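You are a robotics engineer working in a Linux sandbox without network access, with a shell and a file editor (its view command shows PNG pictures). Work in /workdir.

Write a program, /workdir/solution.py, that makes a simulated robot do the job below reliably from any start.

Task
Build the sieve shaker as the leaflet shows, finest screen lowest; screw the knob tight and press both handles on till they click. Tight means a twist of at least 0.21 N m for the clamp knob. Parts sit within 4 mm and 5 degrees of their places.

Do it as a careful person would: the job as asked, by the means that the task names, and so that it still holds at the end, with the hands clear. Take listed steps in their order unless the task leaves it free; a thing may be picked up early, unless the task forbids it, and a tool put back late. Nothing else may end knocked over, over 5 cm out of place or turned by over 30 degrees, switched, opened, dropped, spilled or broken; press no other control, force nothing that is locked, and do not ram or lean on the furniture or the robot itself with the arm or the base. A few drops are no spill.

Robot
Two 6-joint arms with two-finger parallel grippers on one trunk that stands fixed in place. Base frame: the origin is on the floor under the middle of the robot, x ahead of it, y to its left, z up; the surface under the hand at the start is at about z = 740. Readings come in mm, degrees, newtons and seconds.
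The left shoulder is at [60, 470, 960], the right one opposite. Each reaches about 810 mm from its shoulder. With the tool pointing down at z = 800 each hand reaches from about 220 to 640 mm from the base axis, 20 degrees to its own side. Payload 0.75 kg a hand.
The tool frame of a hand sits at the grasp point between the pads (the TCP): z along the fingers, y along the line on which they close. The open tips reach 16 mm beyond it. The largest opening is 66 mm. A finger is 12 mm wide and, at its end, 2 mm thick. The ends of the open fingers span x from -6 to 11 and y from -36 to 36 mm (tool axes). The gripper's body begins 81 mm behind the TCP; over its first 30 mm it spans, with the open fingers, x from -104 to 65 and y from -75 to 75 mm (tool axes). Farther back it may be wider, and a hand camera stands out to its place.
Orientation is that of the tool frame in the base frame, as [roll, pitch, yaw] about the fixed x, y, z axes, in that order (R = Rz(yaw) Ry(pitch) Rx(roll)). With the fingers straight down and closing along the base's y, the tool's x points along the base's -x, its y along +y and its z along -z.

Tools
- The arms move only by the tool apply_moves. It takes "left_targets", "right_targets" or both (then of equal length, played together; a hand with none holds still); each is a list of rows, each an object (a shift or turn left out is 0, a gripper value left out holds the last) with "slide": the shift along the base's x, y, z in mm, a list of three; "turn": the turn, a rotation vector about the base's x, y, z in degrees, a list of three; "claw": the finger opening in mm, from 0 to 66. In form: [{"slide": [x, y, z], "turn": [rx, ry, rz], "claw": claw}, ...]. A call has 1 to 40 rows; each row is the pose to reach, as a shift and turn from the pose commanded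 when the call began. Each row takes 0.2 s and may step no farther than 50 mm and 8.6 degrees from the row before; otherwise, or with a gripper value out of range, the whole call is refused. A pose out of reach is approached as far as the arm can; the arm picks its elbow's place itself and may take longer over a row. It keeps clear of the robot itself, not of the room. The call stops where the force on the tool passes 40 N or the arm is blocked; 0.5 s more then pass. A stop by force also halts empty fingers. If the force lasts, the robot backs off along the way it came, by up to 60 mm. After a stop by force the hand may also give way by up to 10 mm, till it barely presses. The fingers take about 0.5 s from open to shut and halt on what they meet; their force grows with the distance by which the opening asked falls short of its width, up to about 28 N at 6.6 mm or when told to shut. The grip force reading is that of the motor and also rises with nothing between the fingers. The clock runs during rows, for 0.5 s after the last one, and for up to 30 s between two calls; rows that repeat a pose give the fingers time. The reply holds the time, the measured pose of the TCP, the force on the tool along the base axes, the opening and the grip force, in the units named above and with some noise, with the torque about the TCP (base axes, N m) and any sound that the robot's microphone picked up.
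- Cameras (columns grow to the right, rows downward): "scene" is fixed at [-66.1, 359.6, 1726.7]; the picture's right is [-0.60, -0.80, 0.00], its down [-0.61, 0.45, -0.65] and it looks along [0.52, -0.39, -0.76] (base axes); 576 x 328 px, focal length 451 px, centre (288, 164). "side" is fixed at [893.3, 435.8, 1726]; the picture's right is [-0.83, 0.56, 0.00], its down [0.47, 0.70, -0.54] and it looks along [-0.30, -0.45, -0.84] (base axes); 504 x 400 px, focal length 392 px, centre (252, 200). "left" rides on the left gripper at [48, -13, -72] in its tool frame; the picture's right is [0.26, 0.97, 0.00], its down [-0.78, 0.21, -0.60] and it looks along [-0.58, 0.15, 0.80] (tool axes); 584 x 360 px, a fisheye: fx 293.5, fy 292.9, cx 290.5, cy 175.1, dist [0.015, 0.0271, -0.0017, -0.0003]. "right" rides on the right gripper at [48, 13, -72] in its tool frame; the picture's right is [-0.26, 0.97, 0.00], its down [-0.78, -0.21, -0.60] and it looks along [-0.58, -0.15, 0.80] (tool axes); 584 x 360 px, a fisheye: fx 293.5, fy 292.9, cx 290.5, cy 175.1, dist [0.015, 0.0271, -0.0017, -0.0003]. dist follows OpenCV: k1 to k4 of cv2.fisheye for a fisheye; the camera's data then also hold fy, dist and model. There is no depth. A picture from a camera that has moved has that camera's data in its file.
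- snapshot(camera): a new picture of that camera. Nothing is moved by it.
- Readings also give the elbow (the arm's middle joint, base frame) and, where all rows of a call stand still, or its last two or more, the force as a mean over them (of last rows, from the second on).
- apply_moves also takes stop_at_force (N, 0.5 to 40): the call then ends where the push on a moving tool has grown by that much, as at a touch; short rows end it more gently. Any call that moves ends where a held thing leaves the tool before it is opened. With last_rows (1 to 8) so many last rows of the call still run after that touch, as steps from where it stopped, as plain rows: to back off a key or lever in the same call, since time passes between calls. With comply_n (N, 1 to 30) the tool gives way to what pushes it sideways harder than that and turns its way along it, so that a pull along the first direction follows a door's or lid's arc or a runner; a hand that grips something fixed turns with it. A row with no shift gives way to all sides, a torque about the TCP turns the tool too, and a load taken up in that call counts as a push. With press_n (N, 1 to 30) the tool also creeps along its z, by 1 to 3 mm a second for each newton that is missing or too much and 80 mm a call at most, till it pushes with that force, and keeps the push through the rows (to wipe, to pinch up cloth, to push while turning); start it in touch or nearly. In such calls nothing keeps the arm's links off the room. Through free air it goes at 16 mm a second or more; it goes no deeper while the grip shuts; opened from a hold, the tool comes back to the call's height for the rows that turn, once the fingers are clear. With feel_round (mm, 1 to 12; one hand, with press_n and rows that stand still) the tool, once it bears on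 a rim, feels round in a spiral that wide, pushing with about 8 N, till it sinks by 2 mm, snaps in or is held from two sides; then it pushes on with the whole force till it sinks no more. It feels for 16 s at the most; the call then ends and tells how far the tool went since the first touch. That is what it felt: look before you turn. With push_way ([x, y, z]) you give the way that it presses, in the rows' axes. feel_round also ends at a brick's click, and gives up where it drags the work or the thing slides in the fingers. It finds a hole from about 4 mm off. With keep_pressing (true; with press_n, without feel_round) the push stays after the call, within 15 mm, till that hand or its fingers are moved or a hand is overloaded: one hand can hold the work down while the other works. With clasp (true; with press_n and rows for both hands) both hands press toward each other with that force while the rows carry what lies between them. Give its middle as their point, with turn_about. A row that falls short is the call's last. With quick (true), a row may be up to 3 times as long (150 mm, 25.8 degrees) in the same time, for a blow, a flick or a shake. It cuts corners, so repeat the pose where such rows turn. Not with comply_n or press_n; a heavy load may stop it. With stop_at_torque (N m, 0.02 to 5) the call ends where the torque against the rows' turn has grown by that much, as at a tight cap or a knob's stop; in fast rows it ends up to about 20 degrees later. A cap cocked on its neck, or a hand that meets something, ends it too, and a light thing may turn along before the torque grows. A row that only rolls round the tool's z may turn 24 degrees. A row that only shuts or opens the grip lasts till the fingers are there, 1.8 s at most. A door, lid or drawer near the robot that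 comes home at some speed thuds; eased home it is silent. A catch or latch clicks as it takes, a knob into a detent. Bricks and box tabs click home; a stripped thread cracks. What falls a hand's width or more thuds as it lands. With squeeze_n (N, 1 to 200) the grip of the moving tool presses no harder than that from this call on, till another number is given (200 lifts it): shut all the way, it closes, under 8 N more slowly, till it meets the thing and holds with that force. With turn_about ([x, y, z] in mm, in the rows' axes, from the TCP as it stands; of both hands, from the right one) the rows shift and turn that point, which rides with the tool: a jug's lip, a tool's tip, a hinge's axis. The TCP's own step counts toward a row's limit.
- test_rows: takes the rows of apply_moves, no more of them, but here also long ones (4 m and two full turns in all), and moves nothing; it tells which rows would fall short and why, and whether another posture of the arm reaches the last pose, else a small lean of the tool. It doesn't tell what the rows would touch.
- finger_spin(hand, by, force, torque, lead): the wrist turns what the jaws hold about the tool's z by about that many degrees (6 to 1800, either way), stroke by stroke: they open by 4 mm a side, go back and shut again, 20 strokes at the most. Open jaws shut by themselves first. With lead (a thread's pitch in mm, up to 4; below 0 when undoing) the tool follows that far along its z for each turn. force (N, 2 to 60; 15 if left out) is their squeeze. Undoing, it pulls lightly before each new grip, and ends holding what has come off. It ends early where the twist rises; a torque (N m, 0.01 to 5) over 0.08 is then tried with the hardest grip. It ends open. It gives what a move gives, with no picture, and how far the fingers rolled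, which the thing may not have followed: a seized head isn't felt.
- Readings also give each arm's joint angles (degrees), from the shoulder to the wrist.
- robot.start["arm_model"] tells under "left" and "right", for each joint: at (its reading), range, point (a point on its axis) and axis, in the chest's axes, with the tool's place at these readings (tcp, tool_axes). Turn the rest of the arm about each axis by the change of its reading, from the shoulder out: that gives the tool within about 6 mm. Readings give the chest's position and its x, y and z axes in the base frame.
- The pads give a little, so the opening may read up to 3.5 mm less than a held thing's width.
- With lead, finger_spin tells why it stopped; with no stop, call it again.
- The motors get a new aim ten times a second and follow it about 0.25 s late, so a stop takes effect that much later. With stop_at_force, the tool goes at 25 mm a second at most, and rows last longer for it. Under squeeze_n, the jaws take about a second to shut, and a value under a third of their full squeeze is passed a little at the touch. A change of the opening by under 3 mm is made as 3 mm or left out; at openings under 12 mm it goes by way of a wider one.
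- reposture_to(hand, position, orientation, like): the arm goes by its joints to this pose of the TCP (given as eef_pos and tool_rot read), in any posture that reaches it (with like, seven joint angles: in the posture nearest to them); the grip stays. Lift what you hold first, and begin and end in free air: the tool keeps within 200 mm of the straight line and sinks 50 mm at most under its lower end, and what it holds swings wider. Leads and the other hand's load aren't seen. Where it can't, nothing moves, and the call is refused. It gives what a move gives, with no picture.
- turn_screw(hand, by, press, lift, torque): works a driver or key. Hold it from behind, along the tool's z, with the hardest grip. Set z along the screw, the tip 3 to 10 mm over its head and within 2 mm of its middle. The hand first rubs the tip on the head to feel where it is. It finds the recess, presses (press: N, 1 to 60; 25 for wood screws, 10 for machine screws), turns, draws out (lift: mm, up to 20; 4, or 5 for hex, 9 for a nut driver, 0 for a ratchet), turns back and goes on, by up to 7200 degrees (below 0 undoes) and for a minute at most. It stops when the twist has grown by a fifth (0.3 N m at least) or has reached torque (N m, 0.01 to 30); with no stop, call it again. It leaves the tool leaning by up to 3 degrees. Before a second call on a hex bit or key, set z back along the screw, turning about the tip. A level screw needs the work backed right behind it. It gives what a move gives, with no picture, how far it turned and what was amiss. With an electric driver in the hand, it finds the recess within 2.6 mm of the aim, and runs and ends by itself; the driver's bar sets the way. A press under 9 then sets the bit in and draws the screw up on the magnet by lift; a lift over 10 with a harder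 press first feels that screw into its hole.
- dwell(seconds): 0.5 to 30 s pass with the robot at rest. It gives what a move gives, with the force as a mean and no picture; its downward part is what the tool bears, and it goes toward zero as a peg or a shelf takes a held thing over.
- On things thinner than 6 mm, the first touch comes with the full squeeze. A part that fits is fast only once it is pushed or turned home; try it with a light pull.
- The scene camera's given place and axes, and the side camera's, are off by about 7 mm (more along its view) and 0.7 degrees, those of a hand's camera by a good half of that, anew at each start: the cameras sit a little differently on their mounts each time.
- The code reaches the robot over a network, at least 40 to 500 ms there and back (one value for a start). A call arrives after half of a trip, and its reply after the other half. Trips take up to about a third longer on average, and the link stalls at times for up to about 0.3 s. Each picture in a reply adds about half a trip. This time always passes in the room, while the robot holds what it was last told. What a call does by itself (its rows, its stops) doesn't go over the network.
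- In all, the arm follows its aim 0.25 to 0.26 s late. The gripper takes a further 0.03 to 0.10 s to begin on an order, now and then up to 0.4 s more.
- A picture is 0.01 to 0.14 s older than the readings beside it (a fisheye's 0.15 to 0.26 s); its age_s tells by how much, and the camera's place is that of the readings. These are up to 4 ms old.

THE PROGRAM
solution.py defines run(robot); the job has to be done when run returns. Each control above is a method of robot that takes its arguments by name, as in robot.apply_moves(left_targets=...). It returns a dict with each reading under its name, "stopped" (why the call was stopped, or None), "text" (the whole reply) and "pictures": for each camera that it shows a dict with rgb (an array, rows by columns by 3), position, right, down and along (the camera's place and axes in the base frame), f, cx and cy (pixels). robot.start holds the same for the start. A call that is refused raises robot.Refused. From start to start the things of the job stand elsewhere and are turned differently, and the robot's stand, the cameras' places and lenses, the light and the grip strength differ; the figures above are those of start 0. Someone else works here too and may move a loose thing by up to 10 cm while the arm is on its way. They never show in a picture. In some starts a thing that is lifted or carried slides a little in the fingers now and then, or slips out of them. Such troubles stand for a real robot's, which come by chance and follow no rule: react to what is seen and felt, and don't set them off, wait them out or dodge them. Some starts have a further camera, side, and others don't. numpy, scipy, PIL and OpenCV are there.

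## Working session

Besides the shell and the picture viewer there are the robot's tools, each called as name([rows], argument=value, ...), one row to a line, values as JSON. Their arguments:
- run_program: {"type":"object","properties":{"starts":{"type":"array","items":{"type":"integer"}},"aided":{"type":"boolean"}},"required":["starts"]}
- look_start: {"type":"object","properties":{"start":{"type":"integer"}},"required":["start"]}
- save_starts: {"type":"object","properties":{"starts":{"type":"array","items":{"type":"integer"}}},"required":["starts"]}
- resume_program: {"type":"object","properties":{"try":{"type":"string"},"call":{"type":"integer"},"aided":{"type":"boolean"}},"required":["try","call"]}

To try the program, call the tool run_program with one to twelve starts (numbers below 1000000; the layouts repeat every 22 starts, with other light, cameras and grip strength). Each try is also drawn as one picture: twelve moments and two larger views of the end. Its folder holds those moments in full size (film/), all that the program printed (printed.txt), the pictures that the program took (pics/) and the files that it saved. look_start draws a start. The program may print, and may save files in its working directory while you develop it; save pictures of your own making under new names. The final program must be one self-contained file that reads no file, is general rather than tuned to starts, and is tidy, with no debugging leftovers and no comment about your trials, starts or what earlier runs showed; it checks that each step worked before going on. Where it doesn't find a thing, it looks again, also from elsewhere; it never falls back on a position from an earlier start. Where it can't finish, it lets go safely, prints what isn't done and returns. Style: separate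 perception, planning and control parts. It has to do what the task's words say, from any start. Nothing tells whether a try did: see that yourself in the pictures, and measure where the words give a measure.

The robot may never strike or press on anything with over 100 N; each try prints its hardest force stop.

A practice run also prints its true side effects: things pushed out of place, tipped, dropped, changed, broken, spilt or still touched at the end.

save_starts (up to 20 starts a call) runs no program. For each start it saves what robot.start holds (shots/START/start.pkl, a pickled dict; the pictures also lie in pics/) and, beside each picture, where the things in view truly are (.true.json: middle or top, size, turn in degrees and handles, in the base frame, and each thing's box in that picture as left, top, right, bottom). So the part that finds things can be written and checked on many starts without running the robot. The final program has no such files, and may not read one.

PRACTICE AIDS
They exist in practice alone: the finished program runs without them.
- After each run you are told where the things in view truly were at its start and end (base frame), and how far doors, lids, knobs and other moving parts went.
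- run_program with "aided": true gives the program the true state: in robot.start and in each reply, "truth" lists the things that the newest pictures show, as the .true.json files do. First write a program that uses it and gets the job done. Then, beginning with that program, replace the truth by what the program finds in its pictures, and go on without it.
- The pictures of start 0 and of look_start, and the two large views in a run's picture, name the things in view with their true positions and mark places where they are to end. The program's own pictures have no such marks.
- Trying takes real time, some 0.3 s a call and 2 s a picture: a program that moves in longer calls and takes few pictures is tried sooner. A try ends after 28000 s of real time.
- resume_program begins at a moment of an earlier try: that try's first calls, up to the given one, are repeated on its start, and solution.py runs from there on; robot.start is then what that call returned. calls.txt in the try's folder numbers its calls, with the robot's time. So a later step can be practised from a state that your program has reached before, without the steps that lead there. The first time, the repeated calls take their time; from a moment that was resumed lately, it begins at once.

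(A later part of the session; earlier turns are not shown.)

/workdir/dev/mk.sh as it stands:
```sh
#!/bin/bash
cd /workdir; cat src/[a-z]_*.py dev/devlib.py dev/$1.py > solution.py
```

```bash
cd /workdir; cat src/e_control.py src/f_skills.py
```

```text
# ======================================================================================
# Control: moving an arm
# ======================================================================================

class Trouble(Exception):
    """A step did not work."""


class Link:
    """Calls the robot and keeps its newest readings."""

    def __init__(self, robot):
        self.robot = robot
        self.readings = robot.start
        self.clicked = False

    def call(self, name, **arguments):
        try:
            self.readings = getattr(self.robot, name)(**arguments)
        except self.robot.Refused as refusal:
            raise Trouble(f"the robot refused {name}: {refusal}")
        self.clicked |= any("heard" in line and ("snap" in line or "click" in line) for line in self.readings["text"].splitlines())
        return self.readings

    def picture(self, camera):
        return self.robot.snapshot(camera=camera)["pictures"][camera]


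class Arm:
    """Moves one arm to true poses, allowing for the sag and the friction of its joints."""

    SAG = np.array([0.0, 0.135, 0.13, 0.6, 0.2, 0.0])
    FRICTION = np.array([0.08, 0.3, 0.3, 0.17, 0.18, 0.2])
    FRICTION_BY_LOAD = np.array([0.0, 0.05, 0.02, 0.0, 0.0, 0.0])

    def __init__(self, link, side):
        self.link, self.side = link, side
        self.model = ArmModel(side)
        self.aim = self.read_pose()
        self.aim_known = self.shut = False
        self.load = self.load_grip = self.load_pose = None

    def reading(self, name):
        return self.link.readings[f"{self.side}_{name}"]

    def read_pose(self):
        return pose(self.reading("eef_pos"), Rotation.from_euler("xyz", self.reading("tool_rot"), degrees=True).as_matrix())

    def joints(self):
        return self.model.read_joints(self.read_pose())

    def pose(self):
        return self.model.true_pose(self.joints())

    def width(self):
        return float(self.reading("width"))

    def holds(self):
        """Whether the fingers are still shut on their load."""
        return self.width() > 0.5 * HOLDS[self.load.shape].width - 1

    def held(self):
        """The pose of the load."""
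        return self.pose() @ self.load_pose

    def carrying(self, frame):
        """The tool's pose that gives the load this pose."""
        return frame @ inverse(self.load_pose)

    def twist(self):
        """The torque about the vertical that the hand meets, in N m."""
        return float(self.reading("wrist_torque")[2])

    def hand_balls(self, opening=None):
        """Balls in the tool's frame for the hand and for what it holds."""
        balls = gripper_balls(self.model, self.width() if opening is None else opening)
        if self.load is None:
            return balls
        shape = self.load.shape
        rims = np.vstack([ring_points(shape.radius - 2, height, int(6 + shape.radius / 3))[0] for height in (2, shape.height / 2)]
                         + [ring_points(0.6 * shape.radius, 2, 12)[0], [(0, 0, 2), (0, 0, shape.height - 2)]])
        return np.vstack([balls, np.c_[apply(self.load_pose, rims), np.full(len(rims), 2)]])

    def balls(self):
        return arm_balls(self.model, self.joints(), gripper_balls(self.model, self.width()))

    def _aim_for(self, joints, sense, push=0.0):
        load = self.model.weight_torques(joints) + self.model.push_torques(joints, push * UP)
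        lead = sense * (self.FRICTION + self.FRICTION_BY_LOAD * abs(load)) - self.SAG * load
        return self.model.read_pose(joints + lead)

    def anchor(self):
        """In free air: commands the present pose outright, since rows count from the commanded one."""
        if not self.aim_known:
            aim = self._aim_for(self.joints(), 0)
            self.link.call("reposture_to", hand=self.side, position=aim[:3, 3].tolist(), like=list(self.reading("joint angles")),
                           orientation=Rotation.from_matrix(aim[:3, :3]).as_euler("xyz", degrees=True).tolist())
            self.aim, self.aim_known = aim, True

    def lose_aim(self):
        self.aim, self.aim_known = self._aim_for(self.joints(), 0), False

    def send(self, aims, claw=None, **options):
        """Plays commanded poses, one a row."""
        for first in range(0, len(aims), 40):
            batch = aims[first:first + 40]
            rows = [{"slide": (aim[:3, 3] - self.aim[:3, 3]).tolist(), "turn": turn_of(aim[:3, :3] @ self.aim[:3, :3].T).tolist()}
                    for aim in batch]
            if claw is not None:
                rows, self.shut = [dict(row, claw=float(claw)) for row in rows], claw == 0
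            reply = self.link.call("apply_moves", **{self.side + "_targets": rows}, **options)
            if reply["stopped"]:
                self.lose_aim()
                raise Trouble(f"the {self.side} arm was stopped: {reply['stopped']}")
            self.aim, self.aim_known = batch[-1], self.aim_known and "out of reach" not in reply["text"]

    def follow(self, path, claw=None, rest=1, relax=False):
        """Runs through joint readings, one a row.  Relaxed, it ends with no strain against friction."""
        aims, previous, last_aim, sense = [], self.joints(), self.aim, np.zeros(6)
        for joints in path:
            # A joint has to be led by its friction; one that stands already right is left alone.
            moving = abs(joints - previous) > 0.03
            sense = np.where(moving, np.sign(joints - previous), sense)
            previous = np.where(moving, joints, previous)
            aim = self._aim_for(joints, sense)
            step = difference(last_aim, aim)
            pieces = int(np.ceil(max(norm(step[:3]) / 48, norm(step[3:]) / 8.2, 1)))
            aims += [blend(last_aim, aim, (k + 1) / pieces) for k in range(pieces)]
            last_aim = aim
        self.send(aims + [last_aim] * rest + ([self._aim_for(path[-1], 0)] if relax else []), claw)

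    def trace(self, tools, **options):
        """Runs through true poses, one a row; returns by how much it misses the last."""
        path = [self.model.joints_for(tool) for tool in tools]
        if min(self.model.room(joints) for joints in path) < -7:
            raise Trouble(f"the way leaves the {self.side} arm's reach")
        self.follow(path, **options)
        return self.pose()[:3, 3] - tools[-1][:3, 3]

    def glide(self, tool, step=14.0, **options):
        """Moves along a straight line."""
        here = self.pose()
        way = difference(here, tool)
        rows = int(max(norm(way[:3]) / step, norm(way[3:]) / 4)) + 1
        return self.trace([blend(here, tool, (k + 1) / rows) for k in range(rows)], **options)

    def settle(self, tool, step=14.0):
        """Goes to a pose in free air, and once more if it ends off it."""
        if norm(self.glide(tool, step, relax=True)) > 1.5:
            self.glide(tool, relax=True)

    def retreat(self, distance):
        """Draws the fingers back along their length, as far as the arm's reach allows."""
        tools = [backed(self.pose(), share * distance) for share in (0.25, 0.5, 0.75, 1)]
        if tools := list(itertools.takewhile(lambda tool: self.model.room(self.model.joints_for(tool)) > -6, tools)):
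            self.glide(tools[-1], relax=True)

    def spiral(self, tool, first, last, radius, rows):
        """Sinks from one height over the pose to another in widening circles, so that a part finds its way in."""
        share = np.arange(1, rows + 1) / rows
        radii = radius * np.minimum(1.15 * share, 1) * (share < 1)
        return self.trace([shifted(tool, radii[k] * direction(60 * k) + (first + (last - first) * share[k]) * UP) for k in range(rows)])

    def press(self, tool, forces):
        """Bears straight down at a pose with each of these forces in turn, one a row."""
        joints = self.model.joints_for(tool)
        self.send([self._aim_for(joints, 0, force) for force in forces])

    def roll(self, angle, step=23.5, **options):
        """Turns the last joint alone."""
        rows = int(abs(angle) / step) + 1
        self.send([self.aim @ pose(axes=about_z(angle * (k + 1) / rows)) for k in range(rows)], **options)

    def grip(self, opening, rows=2):
        self.send([self.aim] * rows, opening)
        return self.width()

    def let_go(self, opening):
        """Takes the strain off the arm where it stands, and opens the fingers."""
        self.follow([self.joints()], rest=0)
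        self.grip(opening)


# ======================================================================================
# Control: looking, fetching and setting down
# ======================================================================================

class Handler:
    """Finds parts with the hand cameras and moves them about the table."""

    # Tool position, heading, lean and finger opening.
    SURVEY = {"left": [((350, 100, 990), -35, 15, 66), ((330, 190, 930), -60, 12, 50), ((440, 230, 970), -10, 14, 36),
                       ((430, 340, 930), -25, 25, 66), ((330, 330, 960), 5, 5, 50), ((300, 260, 900), -35, 30, 66)],
              "right": [((400, -400, 990), -15, 8, 66), ((470, -430, 930), 10, 22, 50), ((420, -300, 960), 35, 5, 36),
                        ((400, -200, 1000), 25, 18, 66), ((330, -130, 960), 55, 10, 50), ((340, -380, 900), 60, 25, 66)]}

    def __init__(self, robot):
        self.link = Link(robot)
        self.left, self.right = self.arms = [Arm(self.link, side) for side in ("left", "right")]
        self.world = World([arm.model for arm in self.arms])
        self.planner = Planner(self.world)

    def other(self, arm):
        return self.left if arm is self.right else self.right

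    def nearer_arm(self, place):
        return min((arm for arm in self.arms if arm.load is None), key=lambda arm: norm(place - arm.model.shoulder))

    def look(self, arm):
        view = View(self.link.picture(arm.side), arm.model, arm.joints(), arm.width())
        view.mask_robot(self.other(arm).balls())
        view.table_tone = self.world.table_tones.get(arm.model)
        view.held = [(holder.load.shape, holder.held()) for holder in self.arms if holder.load]
        return view

    def travel(self, arm, tool, claw=None, insist=True):
        """Takes the hand to a pose along a planned path; if there is none, it makes room and plans again."""
        arm.anchor()
        goal = arm.model.joints_for(tool)
        if arm.model.room(goal) < -5:
            raise Trouble(f"a pose lies beyond the {arm.side} arm's reach")
        hand = arm.hand_balls(max(arm.width(), claw or 0))
        path = self.planner.route(arm.model, arm.joints(), goal, hand, self.other(arm).balls(), 28 if arm.load else 42)
        if path is not None:
            return arm.follow(path, claw, relax=True)
        if not insist:
            raise Trouble(f"the {arm.side} arm has no free path")
        self.note("NO PATH", arm.side)
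        if self.other(arm).load is None:
            self.park(self.other(arm), insist=False)
        if arm.load is None and arm.pose()[2, 3] < 950:
            arm.retreat(40)
        self.travel(arm, tool, claw, insist=False)

    def park(self, arm, insist=True):
        tool = pose((300, -410 * arm.model.sign, 1000), tool_axes(10 * arm.model.sign, 10))
        if norm(arm.pose()[:3, 3] - tool[:3, 3]) > 20:
            self.travel(arm, tool, insist=insist)

    def make_way(self, arm, place):
        """Parks the other arm if it is idle and near a place where this one is to work."""
        balls = self.other(arm).balls()
        if self.other(arm).load is None and (np.linalg.norm(balls[:, :2] - place[:2], axis=1) - balls[:, 3]).min() < 220:
            self.park(self.other(arm))

    def survey_views(self, arm):
        views = []
        for position, heading, lean, opening in self.SURVEY[arm.side]:
            tool = pose(position, tool_axes(heading, lean))
            if np.isfinite(self.planner.cost(arm.model, [tool], arm.hand_balls(66), (), self.other(arm).balls())):
                self.travel(arm, tool, opening)
                views.append(self.look(arm))
        self.park(arm)
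        return views

    def survey(self):
        """Calibrates both arms and finds the parts."""
        views = []
        for arm in self.arms:
            other_arm = self.other(arm).balls()
            own = self.survey_views(arm)
            measure_seat(arm.model, own)
            for view in own:
                view.mask_robot(other_arm)
            views += own
        self.world.survey(views)
        self.note("survey", missing=str([thing.name for thing in self.world.things if thing.pose is None]))
        if self.world.base.pose is None or len(self.world.located()) < len(self.world.things) - 3:
            raise Trouble("the parts cannot be made out")

    def view_of(self, arm, target, distance, dip, skip=0):
        """A picture of the target from one of the viewpoints that leave the other arm room to work."""
        other_arm = self.other(arm).balls()
        other_arm[other_arm[:, 3] > 1, 3] += 50
        tools = list(itertools.islice(self.planner.viewpoints(arm.model, target, distance, dip, other_arm), skip + 1))
        if tools:
            self.travel(arm, tools[-1], 66)
        return self.look(arm)

    def searches(self, thing):
        """Sets of pictures in which to look for a thing: first round its old place, then of the whole table."""
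        if thing.pose is not None:
            arm = self.nearer_arm(thing.place)
            self.make_way(arm, thing.place)
            yield [self.view_of(arm, thing.place, 330, dip, skip) for skip, dip in enumerate((50, 42, 56))]
        for arm in self.arms:
            if arm.load is None:
                self.make_way(arm, np.array([450, 0]))
                yield self.survey_views(arm)

    def find(self, thing):
        if not any(self.world.search(views, thing, anyhow=True) for views in self.searches(thing)):
            raise Trouble(f"the {thing.name} cannot be found")
        self.note("found", thing.name, at=thing.place, tilt=tilt(thing.pose))

    def approach(self, arm, thing, grip):
        """Brings the open hand before a thing and measures it; tells whether it lay where it was thought to."""
        hold = HOLDS[thing.shape]
        self.make_way(arm, thing.place)
        expected = self.planner.picks(arm.model, thing, [grip])[grip].frame
        before = backed(hold.tool(expected, grip), hold.standoff)
        self.travel(arm, before, hold.opening)
        view = self.look(arm)
        if not (self.world.track(view, thing) or thing.stands and self.world.search([view], thing)):
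            self.find(thing)
        way = difference(expected, thing.pose)
        self.note("approach" if norm(way[:3]) < 10 else "MOVED", thing.name, arm.side, grip, d=thing.place - expected[:3, 3])
        if norm(way[:3]) > 10 or tilt(inverse(expected) @ thing.pose) > 12:
            return False
        spin = bearing((inverse(thing.pose) @ expected)[:, 0])
        thing.pose = spun(thing.pose, spin - (wrapped(spin, KNOB.period) if thing.shape is KNOB and thing.stands else 0))
        if norm(arm.pose()[:3, 3] - before[:3, 3]) > 15:
            self.travel(arm, before, hold.opening)
        return True

    def take(self, arm, thing, grip):
        """From before a thing: closes on it and lifts it."""
        hold = HOLDS[thing.shape]
        tool, rise = hold.tool(thing.pose, grip), self.planner.rise(thing, thing.pose)
        arm.settle(tool, step=10)
        if not max(hold.width - 5, 2) < arm.grip(0) < hold.width + 5.5:
            arm.let_go(hold.opening)
            arm.retreat(hold.standoff)
            self.find(thing)
            raise Trouble(f"the fingers missed the {thing.name}")
        arm.load, arm.load_grip, arm.load_pose = thing, grip, inverse(tool) @ thing.pose
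        thing.pose = None
        arm.glide(shifted(tool, rise * UP))

    def check_load(self, arm):
        """Measures how the held thing lies in the fingers; returns the picture."""
        thing = arm.load
        if not arm.holds():
            raise Trouble(f"the {thing.name} has left the fingers")
        view = self.look(arm)
        found = fit(view, thing, arm.held(), IN_HAND)
        if found.edges < 0.5:
            found = max(found, fit(view, thing, arm.held(), 2.2 * IN_HAND), key=lambda found: found.edges)
        self.note("load", d=difference(arm.held(), found.pose), e=(found.edges, found.seen), w=arm.width())
        if found.edges > 0.35:
            arm.load_pose = inverse(arm.pose()) @ found.pose
        return view

    def release(self, arm):
        """Opens the fingers and draws them back."""
        hold = HOLDS[arm.load.shape]
        arm.load.pose, arm.load = arm.held(), None
        arm.let_go(hold.opening)
        arm.retreat(hold.standoff)

    def set_down(self, arm, frame):
        """Puts the held thing on the table; one that has swivelled far in the fingers is left to tip back by itself."""
        def squared(found):
            return frame @ upright(inverse(frame) @ found, 0)

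        def clearance(tool):
            return thing.shape.radius * np.sin(np.radians(tilt(inverse(frame) @ tool @ arm.load_pose)))

        thing = arm.load
        planned = HOLDS[thing.shape].tool(frame, arm.load_grip)
        self.make_way(arm, frame[:3, 3])
        self.travel(arm, shifted(planned, (LIFT + clearance(planned)) * UP))
        self.check_load(arm)
        level = arm.carrying(pose(frame[:3, 3], squared(arm.held())[:3, :3]))
        tool = blend(planned, level, min(1, 8 / max(norm(difference(planned, level)[3:]), 1)))
        tool = shifted(tool, (frame - tool @ arm.load_pose)[:3, 3] + clearance(tool) * UP)
        arm.glide(shifted(tool, 20 * UP))
        arm.trace([shifted(tool, height * UP) for height in (10, 4, 1, -2)])
        self.release(arm)
        thing.pose = squared(thing.pose)
        if not self.world.track(self.look(arm), thing):
            self.find(thing)

    def rake(self, thing):
        """Draws a thing nearer that lies too far off to be taken."""
        arm = self.nearer_arm(thing.place)
        tools = self.planner.rake(arm.model, thing)
        if tools is None:
            raise Trouble(f"neither hand can take the {thing.name}")
        self.note("RAKE", thing.name, at=thing.place)
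        self.make_way(arm, thing.place)
        arm.grip(0)
        self.travel(arm, tools[0])
        for tool in tools[1:]:
            arm.glide(tool, step=8)
        thing.pose = shifted(thing.pose, tools[-1][:3, 3] - tools[0][:3, 3])
        self.find(thing)

    def shift(self, thing, wanted, keep_clear=()):
        """Moves a thing toward a free spot where the right hand gets it with one of the wanted grips."""
        ways = [(*self.planner.shift(arm.model, thing, self.right.model, wanted, keep_clear), arm) for arm in self.arms]
        _, grip, frame, arm = min(ways, key=lambda way: way[0])
        if grip is None:
            self.rake(thing)
        elif self.approach(arm, thing, grip):
            self.make_way(arm, frame[:3, 3])
            self.take(arm, thing, grip)
            self.set_down(arm, frame)

    def fetch(self, thing, wanted):
        """Gets a thing into the right hand with one of the wanted grips, which it returns."""
        if thing.pose is None:
            self.find(thing)
        for _ in range(8):
            grip = self.planner.common_grip(self.planner.picks(self.right.model, thing, list(wanted)), wanted)[1]
            if grip is None:
                self.shift(thing, wanted)
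            elif self.approach(self.right, thing, grip):
                self.take(self.right, thing, grip)
                return grip
        raise Trouble(f"the {thing.name} could not be fetched")

    def put_aside(self, arm):
        """Sets the held thing on a free spot; a handle that may be fast on its peg is let go there."""
        thing = arm.load
        rise = self.planner.rise(thing, arm.held())
        if thing.shape is HANDLE and rise > LIFT + 12:
            return self.release(arm)
        if rise > LIFT:
            arm.glide(shifted(arm.pose(), rise * UP), step=8)
        for spot in itertools.islice(self.planner.free_spots(thing, arm.model.shoulder + (400, 250 * arm.model.sign, 0)), 40):
            for choice in self.planner.choices(arm.model, thing, spot, [arm.load_grip]).values():
                return self.set_down(arm, choice.frame)
        raise Trouble(f"there is no room to set the {thing.name} down")

    def free_hands(self):
        """After a mishap: opens the hands, sets down what they hold and finds what they have lost."""
        for arm in self.arms:
            thing = arm.load
            if thing is not None and arm.holds():
                self.put_aside(arm)
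                continue
            if thing is not None:
                thing.pose, arm.load = upright(arm.held()), None
            if arm.shut:
                arm.let_go(min(arm.width() + 20, 66))
                arm.retreat(35)
            if thing is not None:
                self.find(thing)

    def note(self, *a, **k):
        pass
```

```bash
cd /workdir; cat src/g_task.py
```

```text
# ======================================================================================
# Control: building the shaker
# ======================================================================================

class Builder(Handler):
    """Puts the parts on the base with the right hand, while the left hand's camera watches."""

    TIGHT = 0.37  # N m as read: the twist that is asked for, and a reserve for the wrist's friction
    RIM_BIAS = 1.0  # by how much the watching camera takes a held part for farther off than it is
    HOVER = 18.0

    def __init__(self, robot):
        super().__init__(robot)
        self.mismatches = []

    def sight_base(self):
        """Measures the base anew with the camera of a free hand."""
        world = self.world
        for arm, skip in ((self.right, 0), (self.right, 1), (self.left, 0)):
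            self.make_way(arm, world.base.place)
            view = self.view_of(arm, apply(world.base.pose, (0, 0, 60)), 300, 42, skip)
            found = world.fit_base(view)
            self.note("sight", shift=difference(world.base.pose, found.pose), base=(found.edges, found.seen, found.colour))
            if found.edges > 0.4 and found.seen > 0.33:
                world.put(world.base, upright(found.pose))
                return view
        raise Trouble("the base is not to be seen")

    def watching_view(self, skip=0):
        return self.view_of(self.left, apply(self.world.base.pose, (0, 0, 130)), 310, 31, skip)

    def watch_base(self, socket):
        """Measures the base with the left camera; the held part, seen by both cameras, shows how far the arms disagree."""
        arm, world = self.right, self.world
        for skip in range(2):
            view = self.watching_view(skip)
            base = world.fit_base(view)
            part = fit(view, arm.load, arm.held(), np.array([3, 3, 3, 1, 1, 5]), [(BASE, base.pose)])
            self.note("watch", shift=difference(world.base.pose, base.pose)[[0, 1, 2, 5]], base=(base.edges, base.seen), part=(part.edges, part.seen), mis=arm.held()[:3, 3] - part.pose[:3, 3])
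            mismatch = np.median(self.mismatches or [np.zeros(3)], 0)
            if part.edges > 0.5 and part.seen > 0.33:
                mismatch = (arm.held() - part.pose)[:3, 3] + self.RIM_BIAS * direction(bearing(part.pose[:3, 3] - view.eye))
                self.mismatches.append(mismatch)
            if base.edges > 0.4 and base.seen > 0.4:
                return world.stand_base(shifted(base.pose, mismatch), socket.at(socket.top))
        raise Trouble("the base is not to be seen")

    def on_socket(self, socket, height, frame):
        """The tool's pose that has the held part, turned like this frame, at a height on the socket's axis."""
        return self.right.carrying(pose(apply(self.world.base.pose, socket.at(height)), frame[:3, :3]))

    def hover(self, socket, frame):
        """Carries the held part over its socket and measures both; past a small part the hand's own camera sees the base."""
        arm, world = self.right, self.world
        small = arm.load.shape.radius < 30
        for number in range(4):
            tool = self.on_socket(socket, socket.top + self.HOVER, frame)
            self.travel(arm, tool)
            view = self.check_load(arm)
            base = world.fit(view, world.base, world.base.pose, KNOWN) if small else Fit(world.base.pose)
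            self.note("own", shift=difference(world.base.pose, base.pose), base=(base.edges, base.seen)) if small else 0
            if base.edges > 0.42:
                world.stand_base(base.pose, socket.at(socket.top))
            else:
                self.watch_base(socket)
                if small and not number:
                    continue
            if norm(difference(tool, self.on_socket(socket, socket.top + self.HOVER, frame))[:3]) < 12:
                return
        raise Trouble("the base does not keep still")

    def thread(self, socket, frame):
        """Feels the held part onto the rod or peg; returns the tool's pose for the seat, or None."""
        arm = self.right
        entry, seat = (self.on_socket(socket, height, frame) for height in (socket.entry, socket.seat))
        arm.glide(shifted(entry, 4 * UP), step=6)
        if arm.load.shape is HOOP:
            return seat
        for radius in (1.8, 3.2):
            arm.spiral(entry, 2, -6, radius, 24)
            miss = arm.glide(shifted(entry, -11 * UP), step=4)
            self.note("thread", miss=miss)
            if miss[2] < 5.5:
                return shifted(seat, 0.7 * miss * (1, 1, 0))
            arm.glide(shifted(entry, 5 * UP), step=5)
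        arm.glide(self.on_socket(socket, socket.top + self.HOVER, frame))
        return None

    def lower(self, seat):
        """Lets the held part down, wiggling it past any catch and into its seat."""
        arm = self.right
        for _ in range(9):
            height = arm.pose()[2, 3] - seat[2, 3]
            if height < 14:
                miss = arm.spiral(seat, 7, -4, 2.0, 14)
                self.note("seat", miss=miss, tilt=tilt(arm.held()))
                return
            if arm.glide(shifted(seat, max(height - 36, 7) * UP), step=9)[2] > 6:
                height = arm.pose()[2, 3] - seat[2, 3]
                self.note("CATCH", height=height)
                arm.spiral(seat, height + 1, max(height - 8, 0), 2.2, 18)
        raise Trouble(f"the {arm.load.name} sticks on its way down")

    def is_home(self, frame, socket, leeway=1):
        off = apply(inverse(self.world.base.pose), frame[:3, 3]) - socket.at(socket.seat)
        return max(norm(off[:2]) / 4, abs(off[2]) / 2.6, tilt(frame) / 2.5) < leeway

    def seat_views(self, thing):
        """More pictures of a part on the base: from the left hand if it is watching the rod, then from the right."""
        if thing.shape is not HANDLE:
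            yield self.watching_view()
        for skip, dip in enumerate((42, 34, 50)):
            self.make_way(self.right, thing.place)
            yield self.view_of(self.right, thing.place, 280, dip, skip)

    def check_seat(self, thing, socket, view):
        """Makes sure, in this picture or in further ones, that a part sits on its socket."""
        for view in itertools.chain([view], self.seat_views(thing)):
            found = self.world.fit_seated(view, thing, thing.seat)
            self.note("check", thing.name, off=found.edges and apply(inverse(self.world.base.pose), found.pose[:3, 3]) - socket.at(socket.seat), tilt=found.edges and tilt(found.pose), e=(found.edges, found.seen))
            if found.edges > (0.4 if thing.shape is HANDLE else 0.48) and self.is_home(found.pose, socket):
                return
            if found.edges > 0.6 and found.seen > 0.6 and not self.is_home(found.pose, socket, 2):
                thing.pose = found.pose
                raise Trouble(f"the {thing.name} sits askew")
        self.sight_base()
        self.find(thing)
        raise Trouble(f"the {thing.name} is not to be seen on its place")

    def ways_onto(self, thing, socket):
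        """The ways to mount a thing; while the socket is out of reach, the base is brought nearer."""
        for _ in range(8):
            if mounts := self.planner.mounts(self.right.model, thing, socket):
                return mounts
            self.tow(600 if thing.shape is HANDLE else 520)
        raise Trouble("the base cannot be brought within reach")

    def put_on(self, thing, socket):
        arm = self.right
        mounts = self.ways_onto(thing, socket)
        frame = mounts[self.fetch(thing, mounts)].frame
        self.link.clicked = False
        for _ in range(3):
            self.hover(socket, frame)
            seat = self.thread(socket, frame)
            if seat is not None:
                self.lower(seat)
                return self.release(arm)
        raise Trouble(f"the {thing.name} does not go on")

    def mount(self, things, socket):
        """Seats the nearest loose one of these things on a socket."""
        world = self.world
        thing = min((thing for thing in things if thing.on_base is None),
                    key=lambda thing: np.inf if thing.pose is None else norm((thing.place - apply(world.base.pose, socket.at(0)))[:2]))
        thing.seat = socket.at(socket.seat)
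        if thing.pose is None or not self.is_home(thing.pose, socket):
            self.put_on(thing, socket)
            view = self.look(self.right)
        else:
            view = self.view_of(self.right, thing.place, 240, 42)
        self.check_seat(thing, socket, view)
        world.attach(thing, pose(thing.seat))
        socket.part = thing

    def tow(self, farthest):
        """Pulls the base by a peg to within this distance of the right shoulder, or first moves a thing that lies in its way."""
        arm, world, planner = self.right, self.world, self.planner
        self.park(self.left)
        tools, swept, blocking = planner.tow(arm.model, farthest)
        if tools is None:
            raise Trouble("the base cannot be brought within reach")
        if blocking:
            return self.shift(blocking[0], {HOLDS[blocking[0].shape].grips[0]: Choice(0, None)}, [(BASE, frame) for frame in swept])
        peg = planner.near_peg(arm.model)
        self.travel(arm, backed(tools[0], PEG_HOLD.standoff), PEG_HOLD.opening)
        base = world.fit_base(self.look(arm))
        if base.edges > 0.42:
            world.stand_base(base.pose, apply(inverse(world.base.pose), peg + BASE.PEG_TOP * UP))
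        shift = planner.near_peg(arm.model) - peg
        self.note("peg", shift=shift, base=(base.edges, base.seen))
        if norm(shift) > 12:
            return
        peg, tools = peg + shift, [shifted(tool, shift) for tool in tools]
        arm.settle(tools[0], step=10)
        if not 3 < arm.grip(0) < 12:
            raise Trouble("the fingers missed the peg")
        miss = arm.trace([blend(one, other, share) for one, other in zip(tools, tools[1:]) for share in (0.5, 1)])
        arm.glide(shifted(tools[-1], -0.8 * miss * (1, 1, 0)), step=8)
        tool = arm.pose()
        self.note("towed", miss=miss, left=tool[:3, 3] - tools[-1][:3, 3], f=arm.reading("force"))
        world.put(world.base, planner.towed(peg, (apply(tool, PEG_HOLD.pad) - peg) * (1, 1, 0))[-1])
        arm.let_go(PEG_HOLD.opening)
        arm.retreat(PEG_HOLD.standoff)
        self.sight_base()

    def wound_back(self, place):
        """The knob's pose at this place for which the upright wrist has a whole stroke before it."""
        return facing(place, bearing(place - self.right.model.shoulder) + 140)

    def leave_knob(self, frame):
        """Notes that the knob is on the rod with this pose."""
        on_base = inverse(self.world.base.pose) @ frame
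        self.world.attach(self.world.knob, upright(on_base, on_base[2, 3]))
        self.right.load = None

    def start_knob(self, socket):
        """Sets the knob on the rod and gives it a first turn; it has caught if it ends lower than it rests on the rod's tip."""
        arm, knob = self.right, self.world.knob
        self.fetch(knob, self.ways_onto(knob, socket))
        for radius in (1.8, 3.0, 2.4, 3.6):
            frame = self.wound_back(self.world.base.place)
            self.hover(socket, frame)
            entry = self.on_socket(socket, socket.entry, frame)
            beside = shifted(entry, 6.5 * entry[:3, 1])
            arm.glide(shifted(beside, 4 * UP), step=6)
            on_tip = arm.glide(shifted(beside, -4 * UP), step=3)[2] - 4
            arm.trace([shifted(beside, 4 * UP), shifted(entry, 4 * UP)])
            miss = arm.spiral(entry, on_tip + 2, on_tip - 6, radius, 24)
            arm.press(arm.pose(), [4])
            self.leave_knob(arm.held())
            arm.roll(295)
            self.note("knob entry", miss=miss, on_tip=on_tip, z=arm.pose()[2, 3] - entry[2, 3], f=arm.reading("force"))
            if arm.pose()[2, 3] < entry[2, 3] + on_tip - 1.8:
                return self.leave_knob(arm.held())
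            arm.roll(-310)
            arm.load, knob.pose, knob.on_base = knob, None, None
            arm.glide(shifted(arm.pose(), self.HOVER * UP), step=6)
        raise Trouble("the knob does not go onto the rod")

    def regrip_knob(self):
        """With the hand over the knob: opens the fingers, winds the wrist back and takes the knob by its flats."""
        arm, knob, hold = self.right, self.world.knob, HOLDS[KNOB]
        wound = self.wound_back(knob.place)
        guess = spun(wound, wrapped(bearing(knob.pose[:, 0]) - bearing(wound[:, 0]), KNOB.period))
        arm.let_go(hold.opening)
        arm.roll(wrapped(bearing(knob.place - arm.model.shoulder) - bearing(guess[:, 1])) - arm.joints()[5])
        found = fit(self.look(arm), knob, guess, np.array([2.5, 2.5, 2.5, 0.5, 0.5, 12]))
        self.note("regrip", d=difference(guess, found.pose), e=found.edges, z=found.pose[2, 3])
        if found.edges < 0.45:
            arm.retreat(35)
            raise Trouble("the knob is not to be seen on the rod")
        frame = upright(found.pose, found.pose[2, 3])
        arm.settle(hold.tool(frame, UPRIGHT_GRIP))
        arm.load_pose = inverse(arm.pose()) @ frame
        self.note("in hand", at=arm.load_pose[:3, 3])
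        arm.load_pose[1, 3] = 0
        if abs(arm.grip(0) - hold.width) > 5.5:
            raise Trouble("the fingers missed the knob")

    def tighten(self):
        """Turns on in small steps; tells whether the knob got tight."""
        arm, twists = self.right, []
        while arm.joints()[5] < 158:
            arm.roll(8)
            twists.append(arm.twist())
            self.note("tight", tw=twists[-1], q=arm.joints()[5], lag=arm.model.read_joints(arm.aim)[5] - arm.joints()[5], z=arm.pose()[2, 3])
            if len(twists) > 1 and np.mean(twists[-2:]) > self.TIGHT or len(twists) > 14 and np.median(twists[-7:]) > 0.8 * self.TIGHT:
                return True
            if len(twists) > 2 and max(twists[-2:]) < 0.11:
                break
        return False

    def stroke(self):
        """Turns the knob as far as the wrist goes, bearing down so that the base keeps still; tells whether it got tight."""
        arm, tight = self.right, False
        arm.press(arm.pose(), [5, 9, 9])
        while not tight and arm.joints()[5] < 135:
            arm.roll(23)
            self.note("tw", tw=arm.twist(), z=arm.pose()[2, 3], f=arm.reading("force")[2])
            tight = arm.twist() > 0.16 and self.tighten()
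        self.leave_knob(arm.held())
        return tight

    def rejoin_knob(self):
        """Looks whether the knob is still on the rod; if so, brings the open hand over it."""
        arm, world, knob, hold = self.right, self.world, self.world.knob, HOLDS[KNOB]
        found = world.fit_seated(self.view_of(arm, knob.place, 220, 42), knob, knob.on_base[:3, 3])
        self.note("rejoin", e=found.edges, at=found.edges and found.pose[:3, 3])
        if found.edges > 0.42:
            self.leave_knob(found.pose)
            self.travel(arm, backed(hold.tool(self.wound_back(knob.place), UPRIGHT_GRIP), 30), hold.opening)
        else:
            knob.on_base = None
            self.find(knob)

    def screw_knob(self, socket):
        arm, knob = self.right, self.world.knob
        if knob.on_base is not None:
            self.rejoin_knob()
        if knob.on_base is None:
            self.start_knob(socket)
        for _ in range(12):
            self.regrip_knob()
            if self.stroke():
                arm.let_go(HOLDS[KNOB].opening)
                arm.retreat(40)
                self.world.attach(knob, pose(socket.at(socket.seat), knob.on_base[:3, :3]))
                socket.part = knob
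                return
        raise Trouble("the knob does not get tight")

    def press_home(self, socket):
        """Pushes a handle down with the shut fingertips until it clicks."""
        arm, handle = self.right, socket.part
        if self.link.clicked:
            return
        choices = self.planner.choices(arm.model, handle, handle.pose, hold=FINGERTIP_PRESS)
        if not choices:
            raise Trouble("the fingertips do not reach the handle's top")
        grip = min(choices, key=lambda grip: choices[grip].cost)
        tool = FINGERTIP_PRESS.tool(shifted(choices[grip].frame, 2 * UP), grip)
        arm.grip(0)
        self.travel(arm, shifted(tool, 22 * UP))
        arm.trace([shifted(tool, height * UP) for height in (14, 7, 3, 0)])
        for forces in ((6, 12, 18, 22, 22), (26, 30, 30, 30), (34, 38, 38, 38), (42, 46, 46, 46)):
            arm.press(tool, forces)
            self.note("press", f=arm.reading("force"), m=arm.pose()[:3, 3] - tool[:3, 3])
            if self.link.clicked:
                break
        arm.press(tool, (16, 6, 0))
        arm.glide(shifted(tool, 25 * UP))
        if not self.link.clicked:
            raise Trouble("the handle does not click")

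    def inspect(self, sockets):
        """A last look at the whole shaker and at the parts on these sockets."""
        view = self.sight_base()
        for socket in sockets:
            found = self.world.fit_seated(view, socket.part, socket.at(socket.seat))
            self.note("last", socket.part.name, off=found.edges and apply(inverse(self.world.base.pose), found.pose[:3, 3]) - socket.at(socket.seat), e=(found.edges, found.seen))
            if found.seen > 0.4 and not (found.edges > 0.33 and self.is_home(found.pose, socket)):
                raise Trouble(f"the {socket.part.name} does not look right")

    def steps(self):
        """The job as (what is to be done, method, arguments)."""
        world = self.world
        knob, handles = Socket(185), [Socket(BASE.DECK, 0, peg, BASE.PEG_TOP) for peg in BASE.pegs]
        steps = [("finding the parts", self.survey), ("pan", self.mount, [world.pan], Socket(BASE.DECK))]
        for level, screen in enumerate(world.screens):
            steps += [(screen.name, self.mount, [screen], Socket(45.2 + 33.8 * level, 4.5)),
                      (f"hoop {level + 1}", self.mount, world.hoops, Socket(54 + 33.8 * level))]
        steps += [("cover", self.mount, [world.cover], Socket(146, 6)), ("washer", self.mount, [world.washer], Socket(175)),
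                  ("knob", self.screw_knob, knob), ("a look at the pegs", self.sight_base)]
        for number, socket in enumerate(handles, 1):
            steps += [(f"handle {number}", self.mount, world.handles, socket), (f"pressing handle {number} home", self.press_home, socket)]
        return steps + [("last look", self.inspect, [knob] + handles)]

    def attempt(self, step, *arguments):
        """Does a step; after a mishap it frees the hands, measures the base and tries again."""
        for number in range(5):
            try:
                if number:
                    self.free_hands()
                if number and self.world.base.pose is not None:
                    self.sight_base()
                return step(*arguments)
            except Trouble as trouble:
                self.note("TROUBLE", str(trouble))
                last = trouble
        raise last

    def withdraw(self):
        """Frees both hands and takes them clear, as far as that can be done."""
        for action, *arguments in ((self.free_hands,), (self.park, self.right), (self.park, self.left)):
            try:
                action(*arguments)
            except Trouble as trouble:
                print(f"While withdrawing: {trouble}.")


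def run(robot):
    builder = Builder(robot)
    steps = builder.steps()
    for index, (_, step, *arguments) in enumerate(steps):
        try:
            builder.attempt(step, *arguments)
        except Trouble as trouble:
            print(f"Stopped, as {trouble}. Not done: {', '.join(name for name, *_ in steps[index:])}.")
            break
    else:
        print("The sieve shaker is built.")
    builder.withdraw()
```

```bash
cd /workdir; sed -n 270,315p src/c_perception.py; cat dev/dry.py | head -80; cat dev/sh.py
```

```text
    colour = colour_match(view, thing, frame[None, :3, 3], frame[:3, :3])[0]
    return Fit(frame, clarity, colour, seen, information, slopes.T @ (weights * (offsets - slopes @ step)))


def scatter_search(view, thing, guess, spread, points, tangents):
    """The nudge of the guess under which the edges and the colour agree best with the picture."""
    chance = np.random.default_rng(0)
    spread = spread * [1, 1, 1, 1, 1, thing.shape.period > 0]
    best = np.zeros((1, 6))
    for blur, scale, count, keep in ((3, 1.2, 700, 14), (2, 0.35, 400, 6), (1.2, 0.12, 200, 1)):
        steps = np.vstack([best, best[chance.integers(len(best), size=count)] + chance.normal(size=(count, 6)) * spread * scale])
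        merit = agreement(view, thing, guess, steps, points, tangents, blur) - 0.002 * ((steps / np.maximum(spread, 1e-6)) ** 2).sum(1)
        best = steps[np.argsort(-merit)[:keep]]
    return np.r_[best[0, :5], wrapped(best[0, 5], thing.shape.period or 360)]


def agreement(view, thing, guess, steps, points, tangents, blur):
    """How well edges and colour agree with the picture under each of these nudges of the guess."""
    places, axes = apply(guess, steps[:, :3]), guess[:3, :3] @ Rotation.from_rotvec(steps[:, 3:], degrees=True).as_matrix()
    rows = axes.transpose(0, 2, 1)
    edges = view.edgeness(*view.pixels_and_normals(places[:, None] + points @ rows, tangents @ rows), blur).mean(1)
    return edges + 0.15 * colour_match(view, thing, places, axes)


def on_its_side(shape, pitch):
    """The poses, at headings this far apart, of a fallen part with its middle over the origin."""
    return [pose(foot * UP - shape.height / 2 * direction(heading), about_z(heading) @ about_y(lean))
            for lean, foot in shape.lies for heading in range(0, 360, pitch)]


def postures(shape):
    """The ways in which a part may lie, upright first: poses over the origin, and how far it may be off them."""
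    if shape is BASE:
        return [([pose(axes=about_z(heading)) for heading in range(-180, 0, 10)], ON_TABLE)]
    ways = [([pose()], ON_TABLE), ([pose(height * UP) for height in (8, 20, 32)], PROPPED)]
    return ways + [(on_its_side(shape, 20), ON_ITS_SIDE)] * bool(shape.lies)


def candidates(view, thing, count, rests):
    """Poses at which the picture's colours suggest the thing: these resting poses, moved about the table."""
    pitch = 4 if thing.shape.radius < 30 else 12 if thing.shape is BASE else 7
    spots = np.mgrid[290:880:pitch, -720:560:pitch, TABLE:TABLE + 1].reshape(3, -1).T
    merits = np.zeros((len(rests), len(spots)))
    for row, rest in zip(merits, rests):
        places = spots + rest[:3, 3]
        pixels = view.pixels(places + thing.shape.skin[:, 2].mean() * rest[:3, 2])
# kinematic dry run of the whole flow with perfect perception
from S import *
import S, re, os
from t4 import world_of
class Refused(Exception): pass
class Fake:
    Refused=Refused
    def __init__(s,start):
        s.start={k:v for k,v in start.items() if k!='pictures'}; s.r=dict(s.start,stopped=None,text=''); s.t=0; s.B=None; s.worst=(99,); s.high=(0,); s.calls=0
        s.P={h:pose(s.r[h+'_eef_pos'],Rotation.from_euler('xyz',s.r[h+'_tool_rot'],degrees=True).as_matrix()) for h in('left','right')}
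    def put(s,h,P):
        s.P[h]=P; s.r[h+'_eef_pos']=P[:3,3].tolist(); s.r[h+'_tool_rot']=Rotation.from_matrix(P[:3,:3]).as_euler('xyz',degrees=True).tolist()
    def reposture_to(s,**k): return dict(s.r)
    def apply_moves(s,**k):
        (n,rows),=k.items(); h=n[:-8]; P0=last=s.P[h]; arm=getattr(s.B,h); s.calls+=1
        for r in rows:
            P=pose(P0[:3,3]+r['slide'],turn(r['turn'])@P0[:3,:3]); d=difference(last,P); last=P
            if norm(d[:3])>50 or (norm(d[3:])>8.6 and (norm(d[3:5])>.1 or abs(d[5])>24)): raise Refused(str(d))
            s.put(h,P); s.t+=.2; s.B.link.readings=s.r
            if arm.load: s.high=max(s.high,(round(P[2,3]),s.tag))
            if s.travelling:
                g=s.B.planner.gaps(np.array([arm_balls(arm.model,arm.joints(),arm.hand_balls())]),(),s.B.other(arm).balls()).min(); s.worst=min(s.worst,(round(g,1),s.tag,h))
                if g<float(os.environ.get('G',-99)):
                    b=arm_balls(arm.model,arm.joints(),arm.hand_balls()); d={t.name+str(i):t.shape.distance(apply(inverse(t.pose),b[:,:3]))-b[:,3] for i,t in enumerate(s.B.world.located())}; d['table']=b[:,2]-740-b[:,3]; d['leaf']=s.B.world.leaflet_gap(b)-5-b[:,3]; n_=min(d,key=lambda k:d[k].min())
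                    print(s.tag,h,'row',rows.index(r),'of',len(rows),round(g,1),n_,round(d[n_].min(),1),'ball',d[n_].argmin(),len(b),P[:3,3].round(),bool(arm.load),arm.width())
        if 'claw' in rows[-1]:
            c=rows[-1]['claw']; w=s.r[h+'_width']
            s.r[h+'_width']=c if c else (0 if sys._getframe(4).f_code.co_name in('rake','press_home') else w-21)
        s.t+=.8; return dict(s.r)
def dry(seed,moves=0,verbose=False):
    M,T=world_of(seed%40); rng=np.random.default_rng(seed); R=Fake(load(seed%40)); B=Builder(R); R.B=B; R.travelling=False; R.tag=''; W=B.world; out=[]
    if any(t.pose is None for t in T.things): return
    LF=pickle.load(open(f'/workdir/runs/019_start{[0,3,4,6][seed%4]}/state_28.pkl','rb'))['leaf']
    for a in B.arms: a.SAG=a.FRICTION=a.FRICTION_BY_LOAD=np.zeros(6)
    def survey():
        for a in B.arms: B.survey_views(a)
        for t,u in zip(W.things,T.things): t.pose=u.pose
        for _ in range(99):
            g=np.ones((160,300),np.uint8); y=int((rng.uniform(-190,-40)+800)/5); g[int(rng.uniform(106,112)):160,y-42:y+42]=0; W.leaflet_distance=5*cv2.distanceTransform(g,cv2.DIST_L2,5)
            if all(W.leaflet_gap(t.place)>t.shape.radius+3 for t in W.things if t is not W.base): break
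        for t in W.things:
            if rng.random()<moves:
                for _ in range(200):
                    p=t.place+direction(rng.uniform(0,360))*rng.uniform(50,100); f=pose(p,about_z(rng.uniform(-20,20))@t.pose[:3,:3])
                    rim=apply(f,t.shape.edges(UP*1e4)[0])*(1,1,0)+745*UP
                    if rim[:,0].min()>305 and W.leaflet_gap(rim).min()>8 and all(o.shape.distance(apply(inverse(o.pose),rim)).min()>8 and norm(o.place-p)>min(o.shape.radius,60)+10 and t.shape.distance(apply(inverse(f),o.place+5*UP))>0 and norm(o.place-p)>min(t.shape.radius,60) for o in W.located([t])):
                        t.pose=f; out.append(f'[{t.name} {p[:2].round()}]'); break
    B.survey=survey
    class V: held=[]; eye=np.zeros(3)
    B.look=lambda arm:V
    good=lambda view,thing,guess,*a,**k:Fit(guess,.7,.6,.8)
    S.fit=good; W.fit=good; W.fit_base=lambda v:Fit(W.base.pose,.7,.6,.8); W.search=lambda v,t:True; W.fit_seated=lambda v,t,seat:Fit(W.base.pose@pose(seat),.7,.6,.8)
    tr=B.travel
    def travel(*a,**k):
        R.travelling=True
        try: tr(*a,**k)
        finally: R.travelling=False
    B.travel=travel
    def note(*a,**k):
        if verbose: print(R.tag,a,k)
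        if a[0] in('TROUBLE','RAKE'): out.append(f'{R.tag}: {a[0]} {a[1]}')
        if a[0]=='towed': out.append('tow')
        if a[0]=='approach' and a[2]=='left': out.append('L')
    B.note=note
    gl=B.right.glide
    def glide(tool,step=14,**k):
        m=gl(tool,step,**k); return m+4*UP if R.tag=='knob' and step==3 else m
    B.right.glide=glide; n=[0]
    def twist(): n[0]+=1; return .4*(n[0]>12)
    B.right.twist=twist
    pr=B.right.press
    def press(t,f): pr(t,f); B.link.clicked=True
    B.right.press=press
    t0=time.time(); ok=True
    try:
        for name,step,*a in B.steps(): R.tag=name; B.attempt(step,*a)
    except Trouble: ok=False
    B.withdraw()
    print(seed,'OK' if ok else 'FAIL',f'cpu{time.time()-t0:.0f} t{R.t:.0f} gap',*R.worst,'high',*R.high,'reach %d'%norm((W.base.place-B.right.model.shoulder)[:2]),*dict.fromkeys(out),flush=True)
if __name__=='__main__':
import sys
from common import *
L=runlog(sys.argv[1]); P=[(i,r['tag'],c,p['rgb']) for i,r in enumerate(L) for c,p in r.get('pictures',{}).items() if i]
sel=sys.argv[2] if len(sys.argv)>2 else ':'
if ':' in sel: P=eval('P[%s]'%sel)
elif sel[0].isdigit(): P=[p for p in P if p[0] in eval('['+sel+']')]
else: P=[p for p in P if any(s in p[1]+'/'+p[2] for s in sel.split(','))]
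n=int(sys.argv[3]) if len(sys.argv)>3 else 3; s=float(sys.argv[4]) if len(sys.argv)>4 else 1
out=[]
for i,t,c,im in P[:24]:
    im=gam(im[::-1,::-1] if c in('left','right') else im); im=cv2.resize(im,None,fx=s,fy=s,interpolation=cv2.INTER_CUBIC if s>1 else cv2.INTER_AREA); cv2.putText(im,f'{i} {t} {c}',(4,14),0,.5,(255,255,0),1); out.append(im)
save('a',grid(out,n)); print(len(P))
```

```bash
cd /workdir; mkdir -p old/src_ctx6; cp src/* old/src_ctx6/; dev/mk.sh y1; (time timeout 560 python dev/dry.py "[1,2,3]" 0.0) 2>&1 | tail -30
```

```text
1 OK cpu25 t668 gap 15.6 pressing handle 2 home right high 1091 fine screen reach 518 L tow
2 OK cpu26 t654 gap 15.9 pressing handle 1 home right high 1030 pan reach 517 L tow
3 OK cpu35 t687 gap 15.1 pressing handle 1 home right high 1087 fine screen reach 519 L tow

real	1m26.264s
user	1m24.916s
sys	0m1.136s
```

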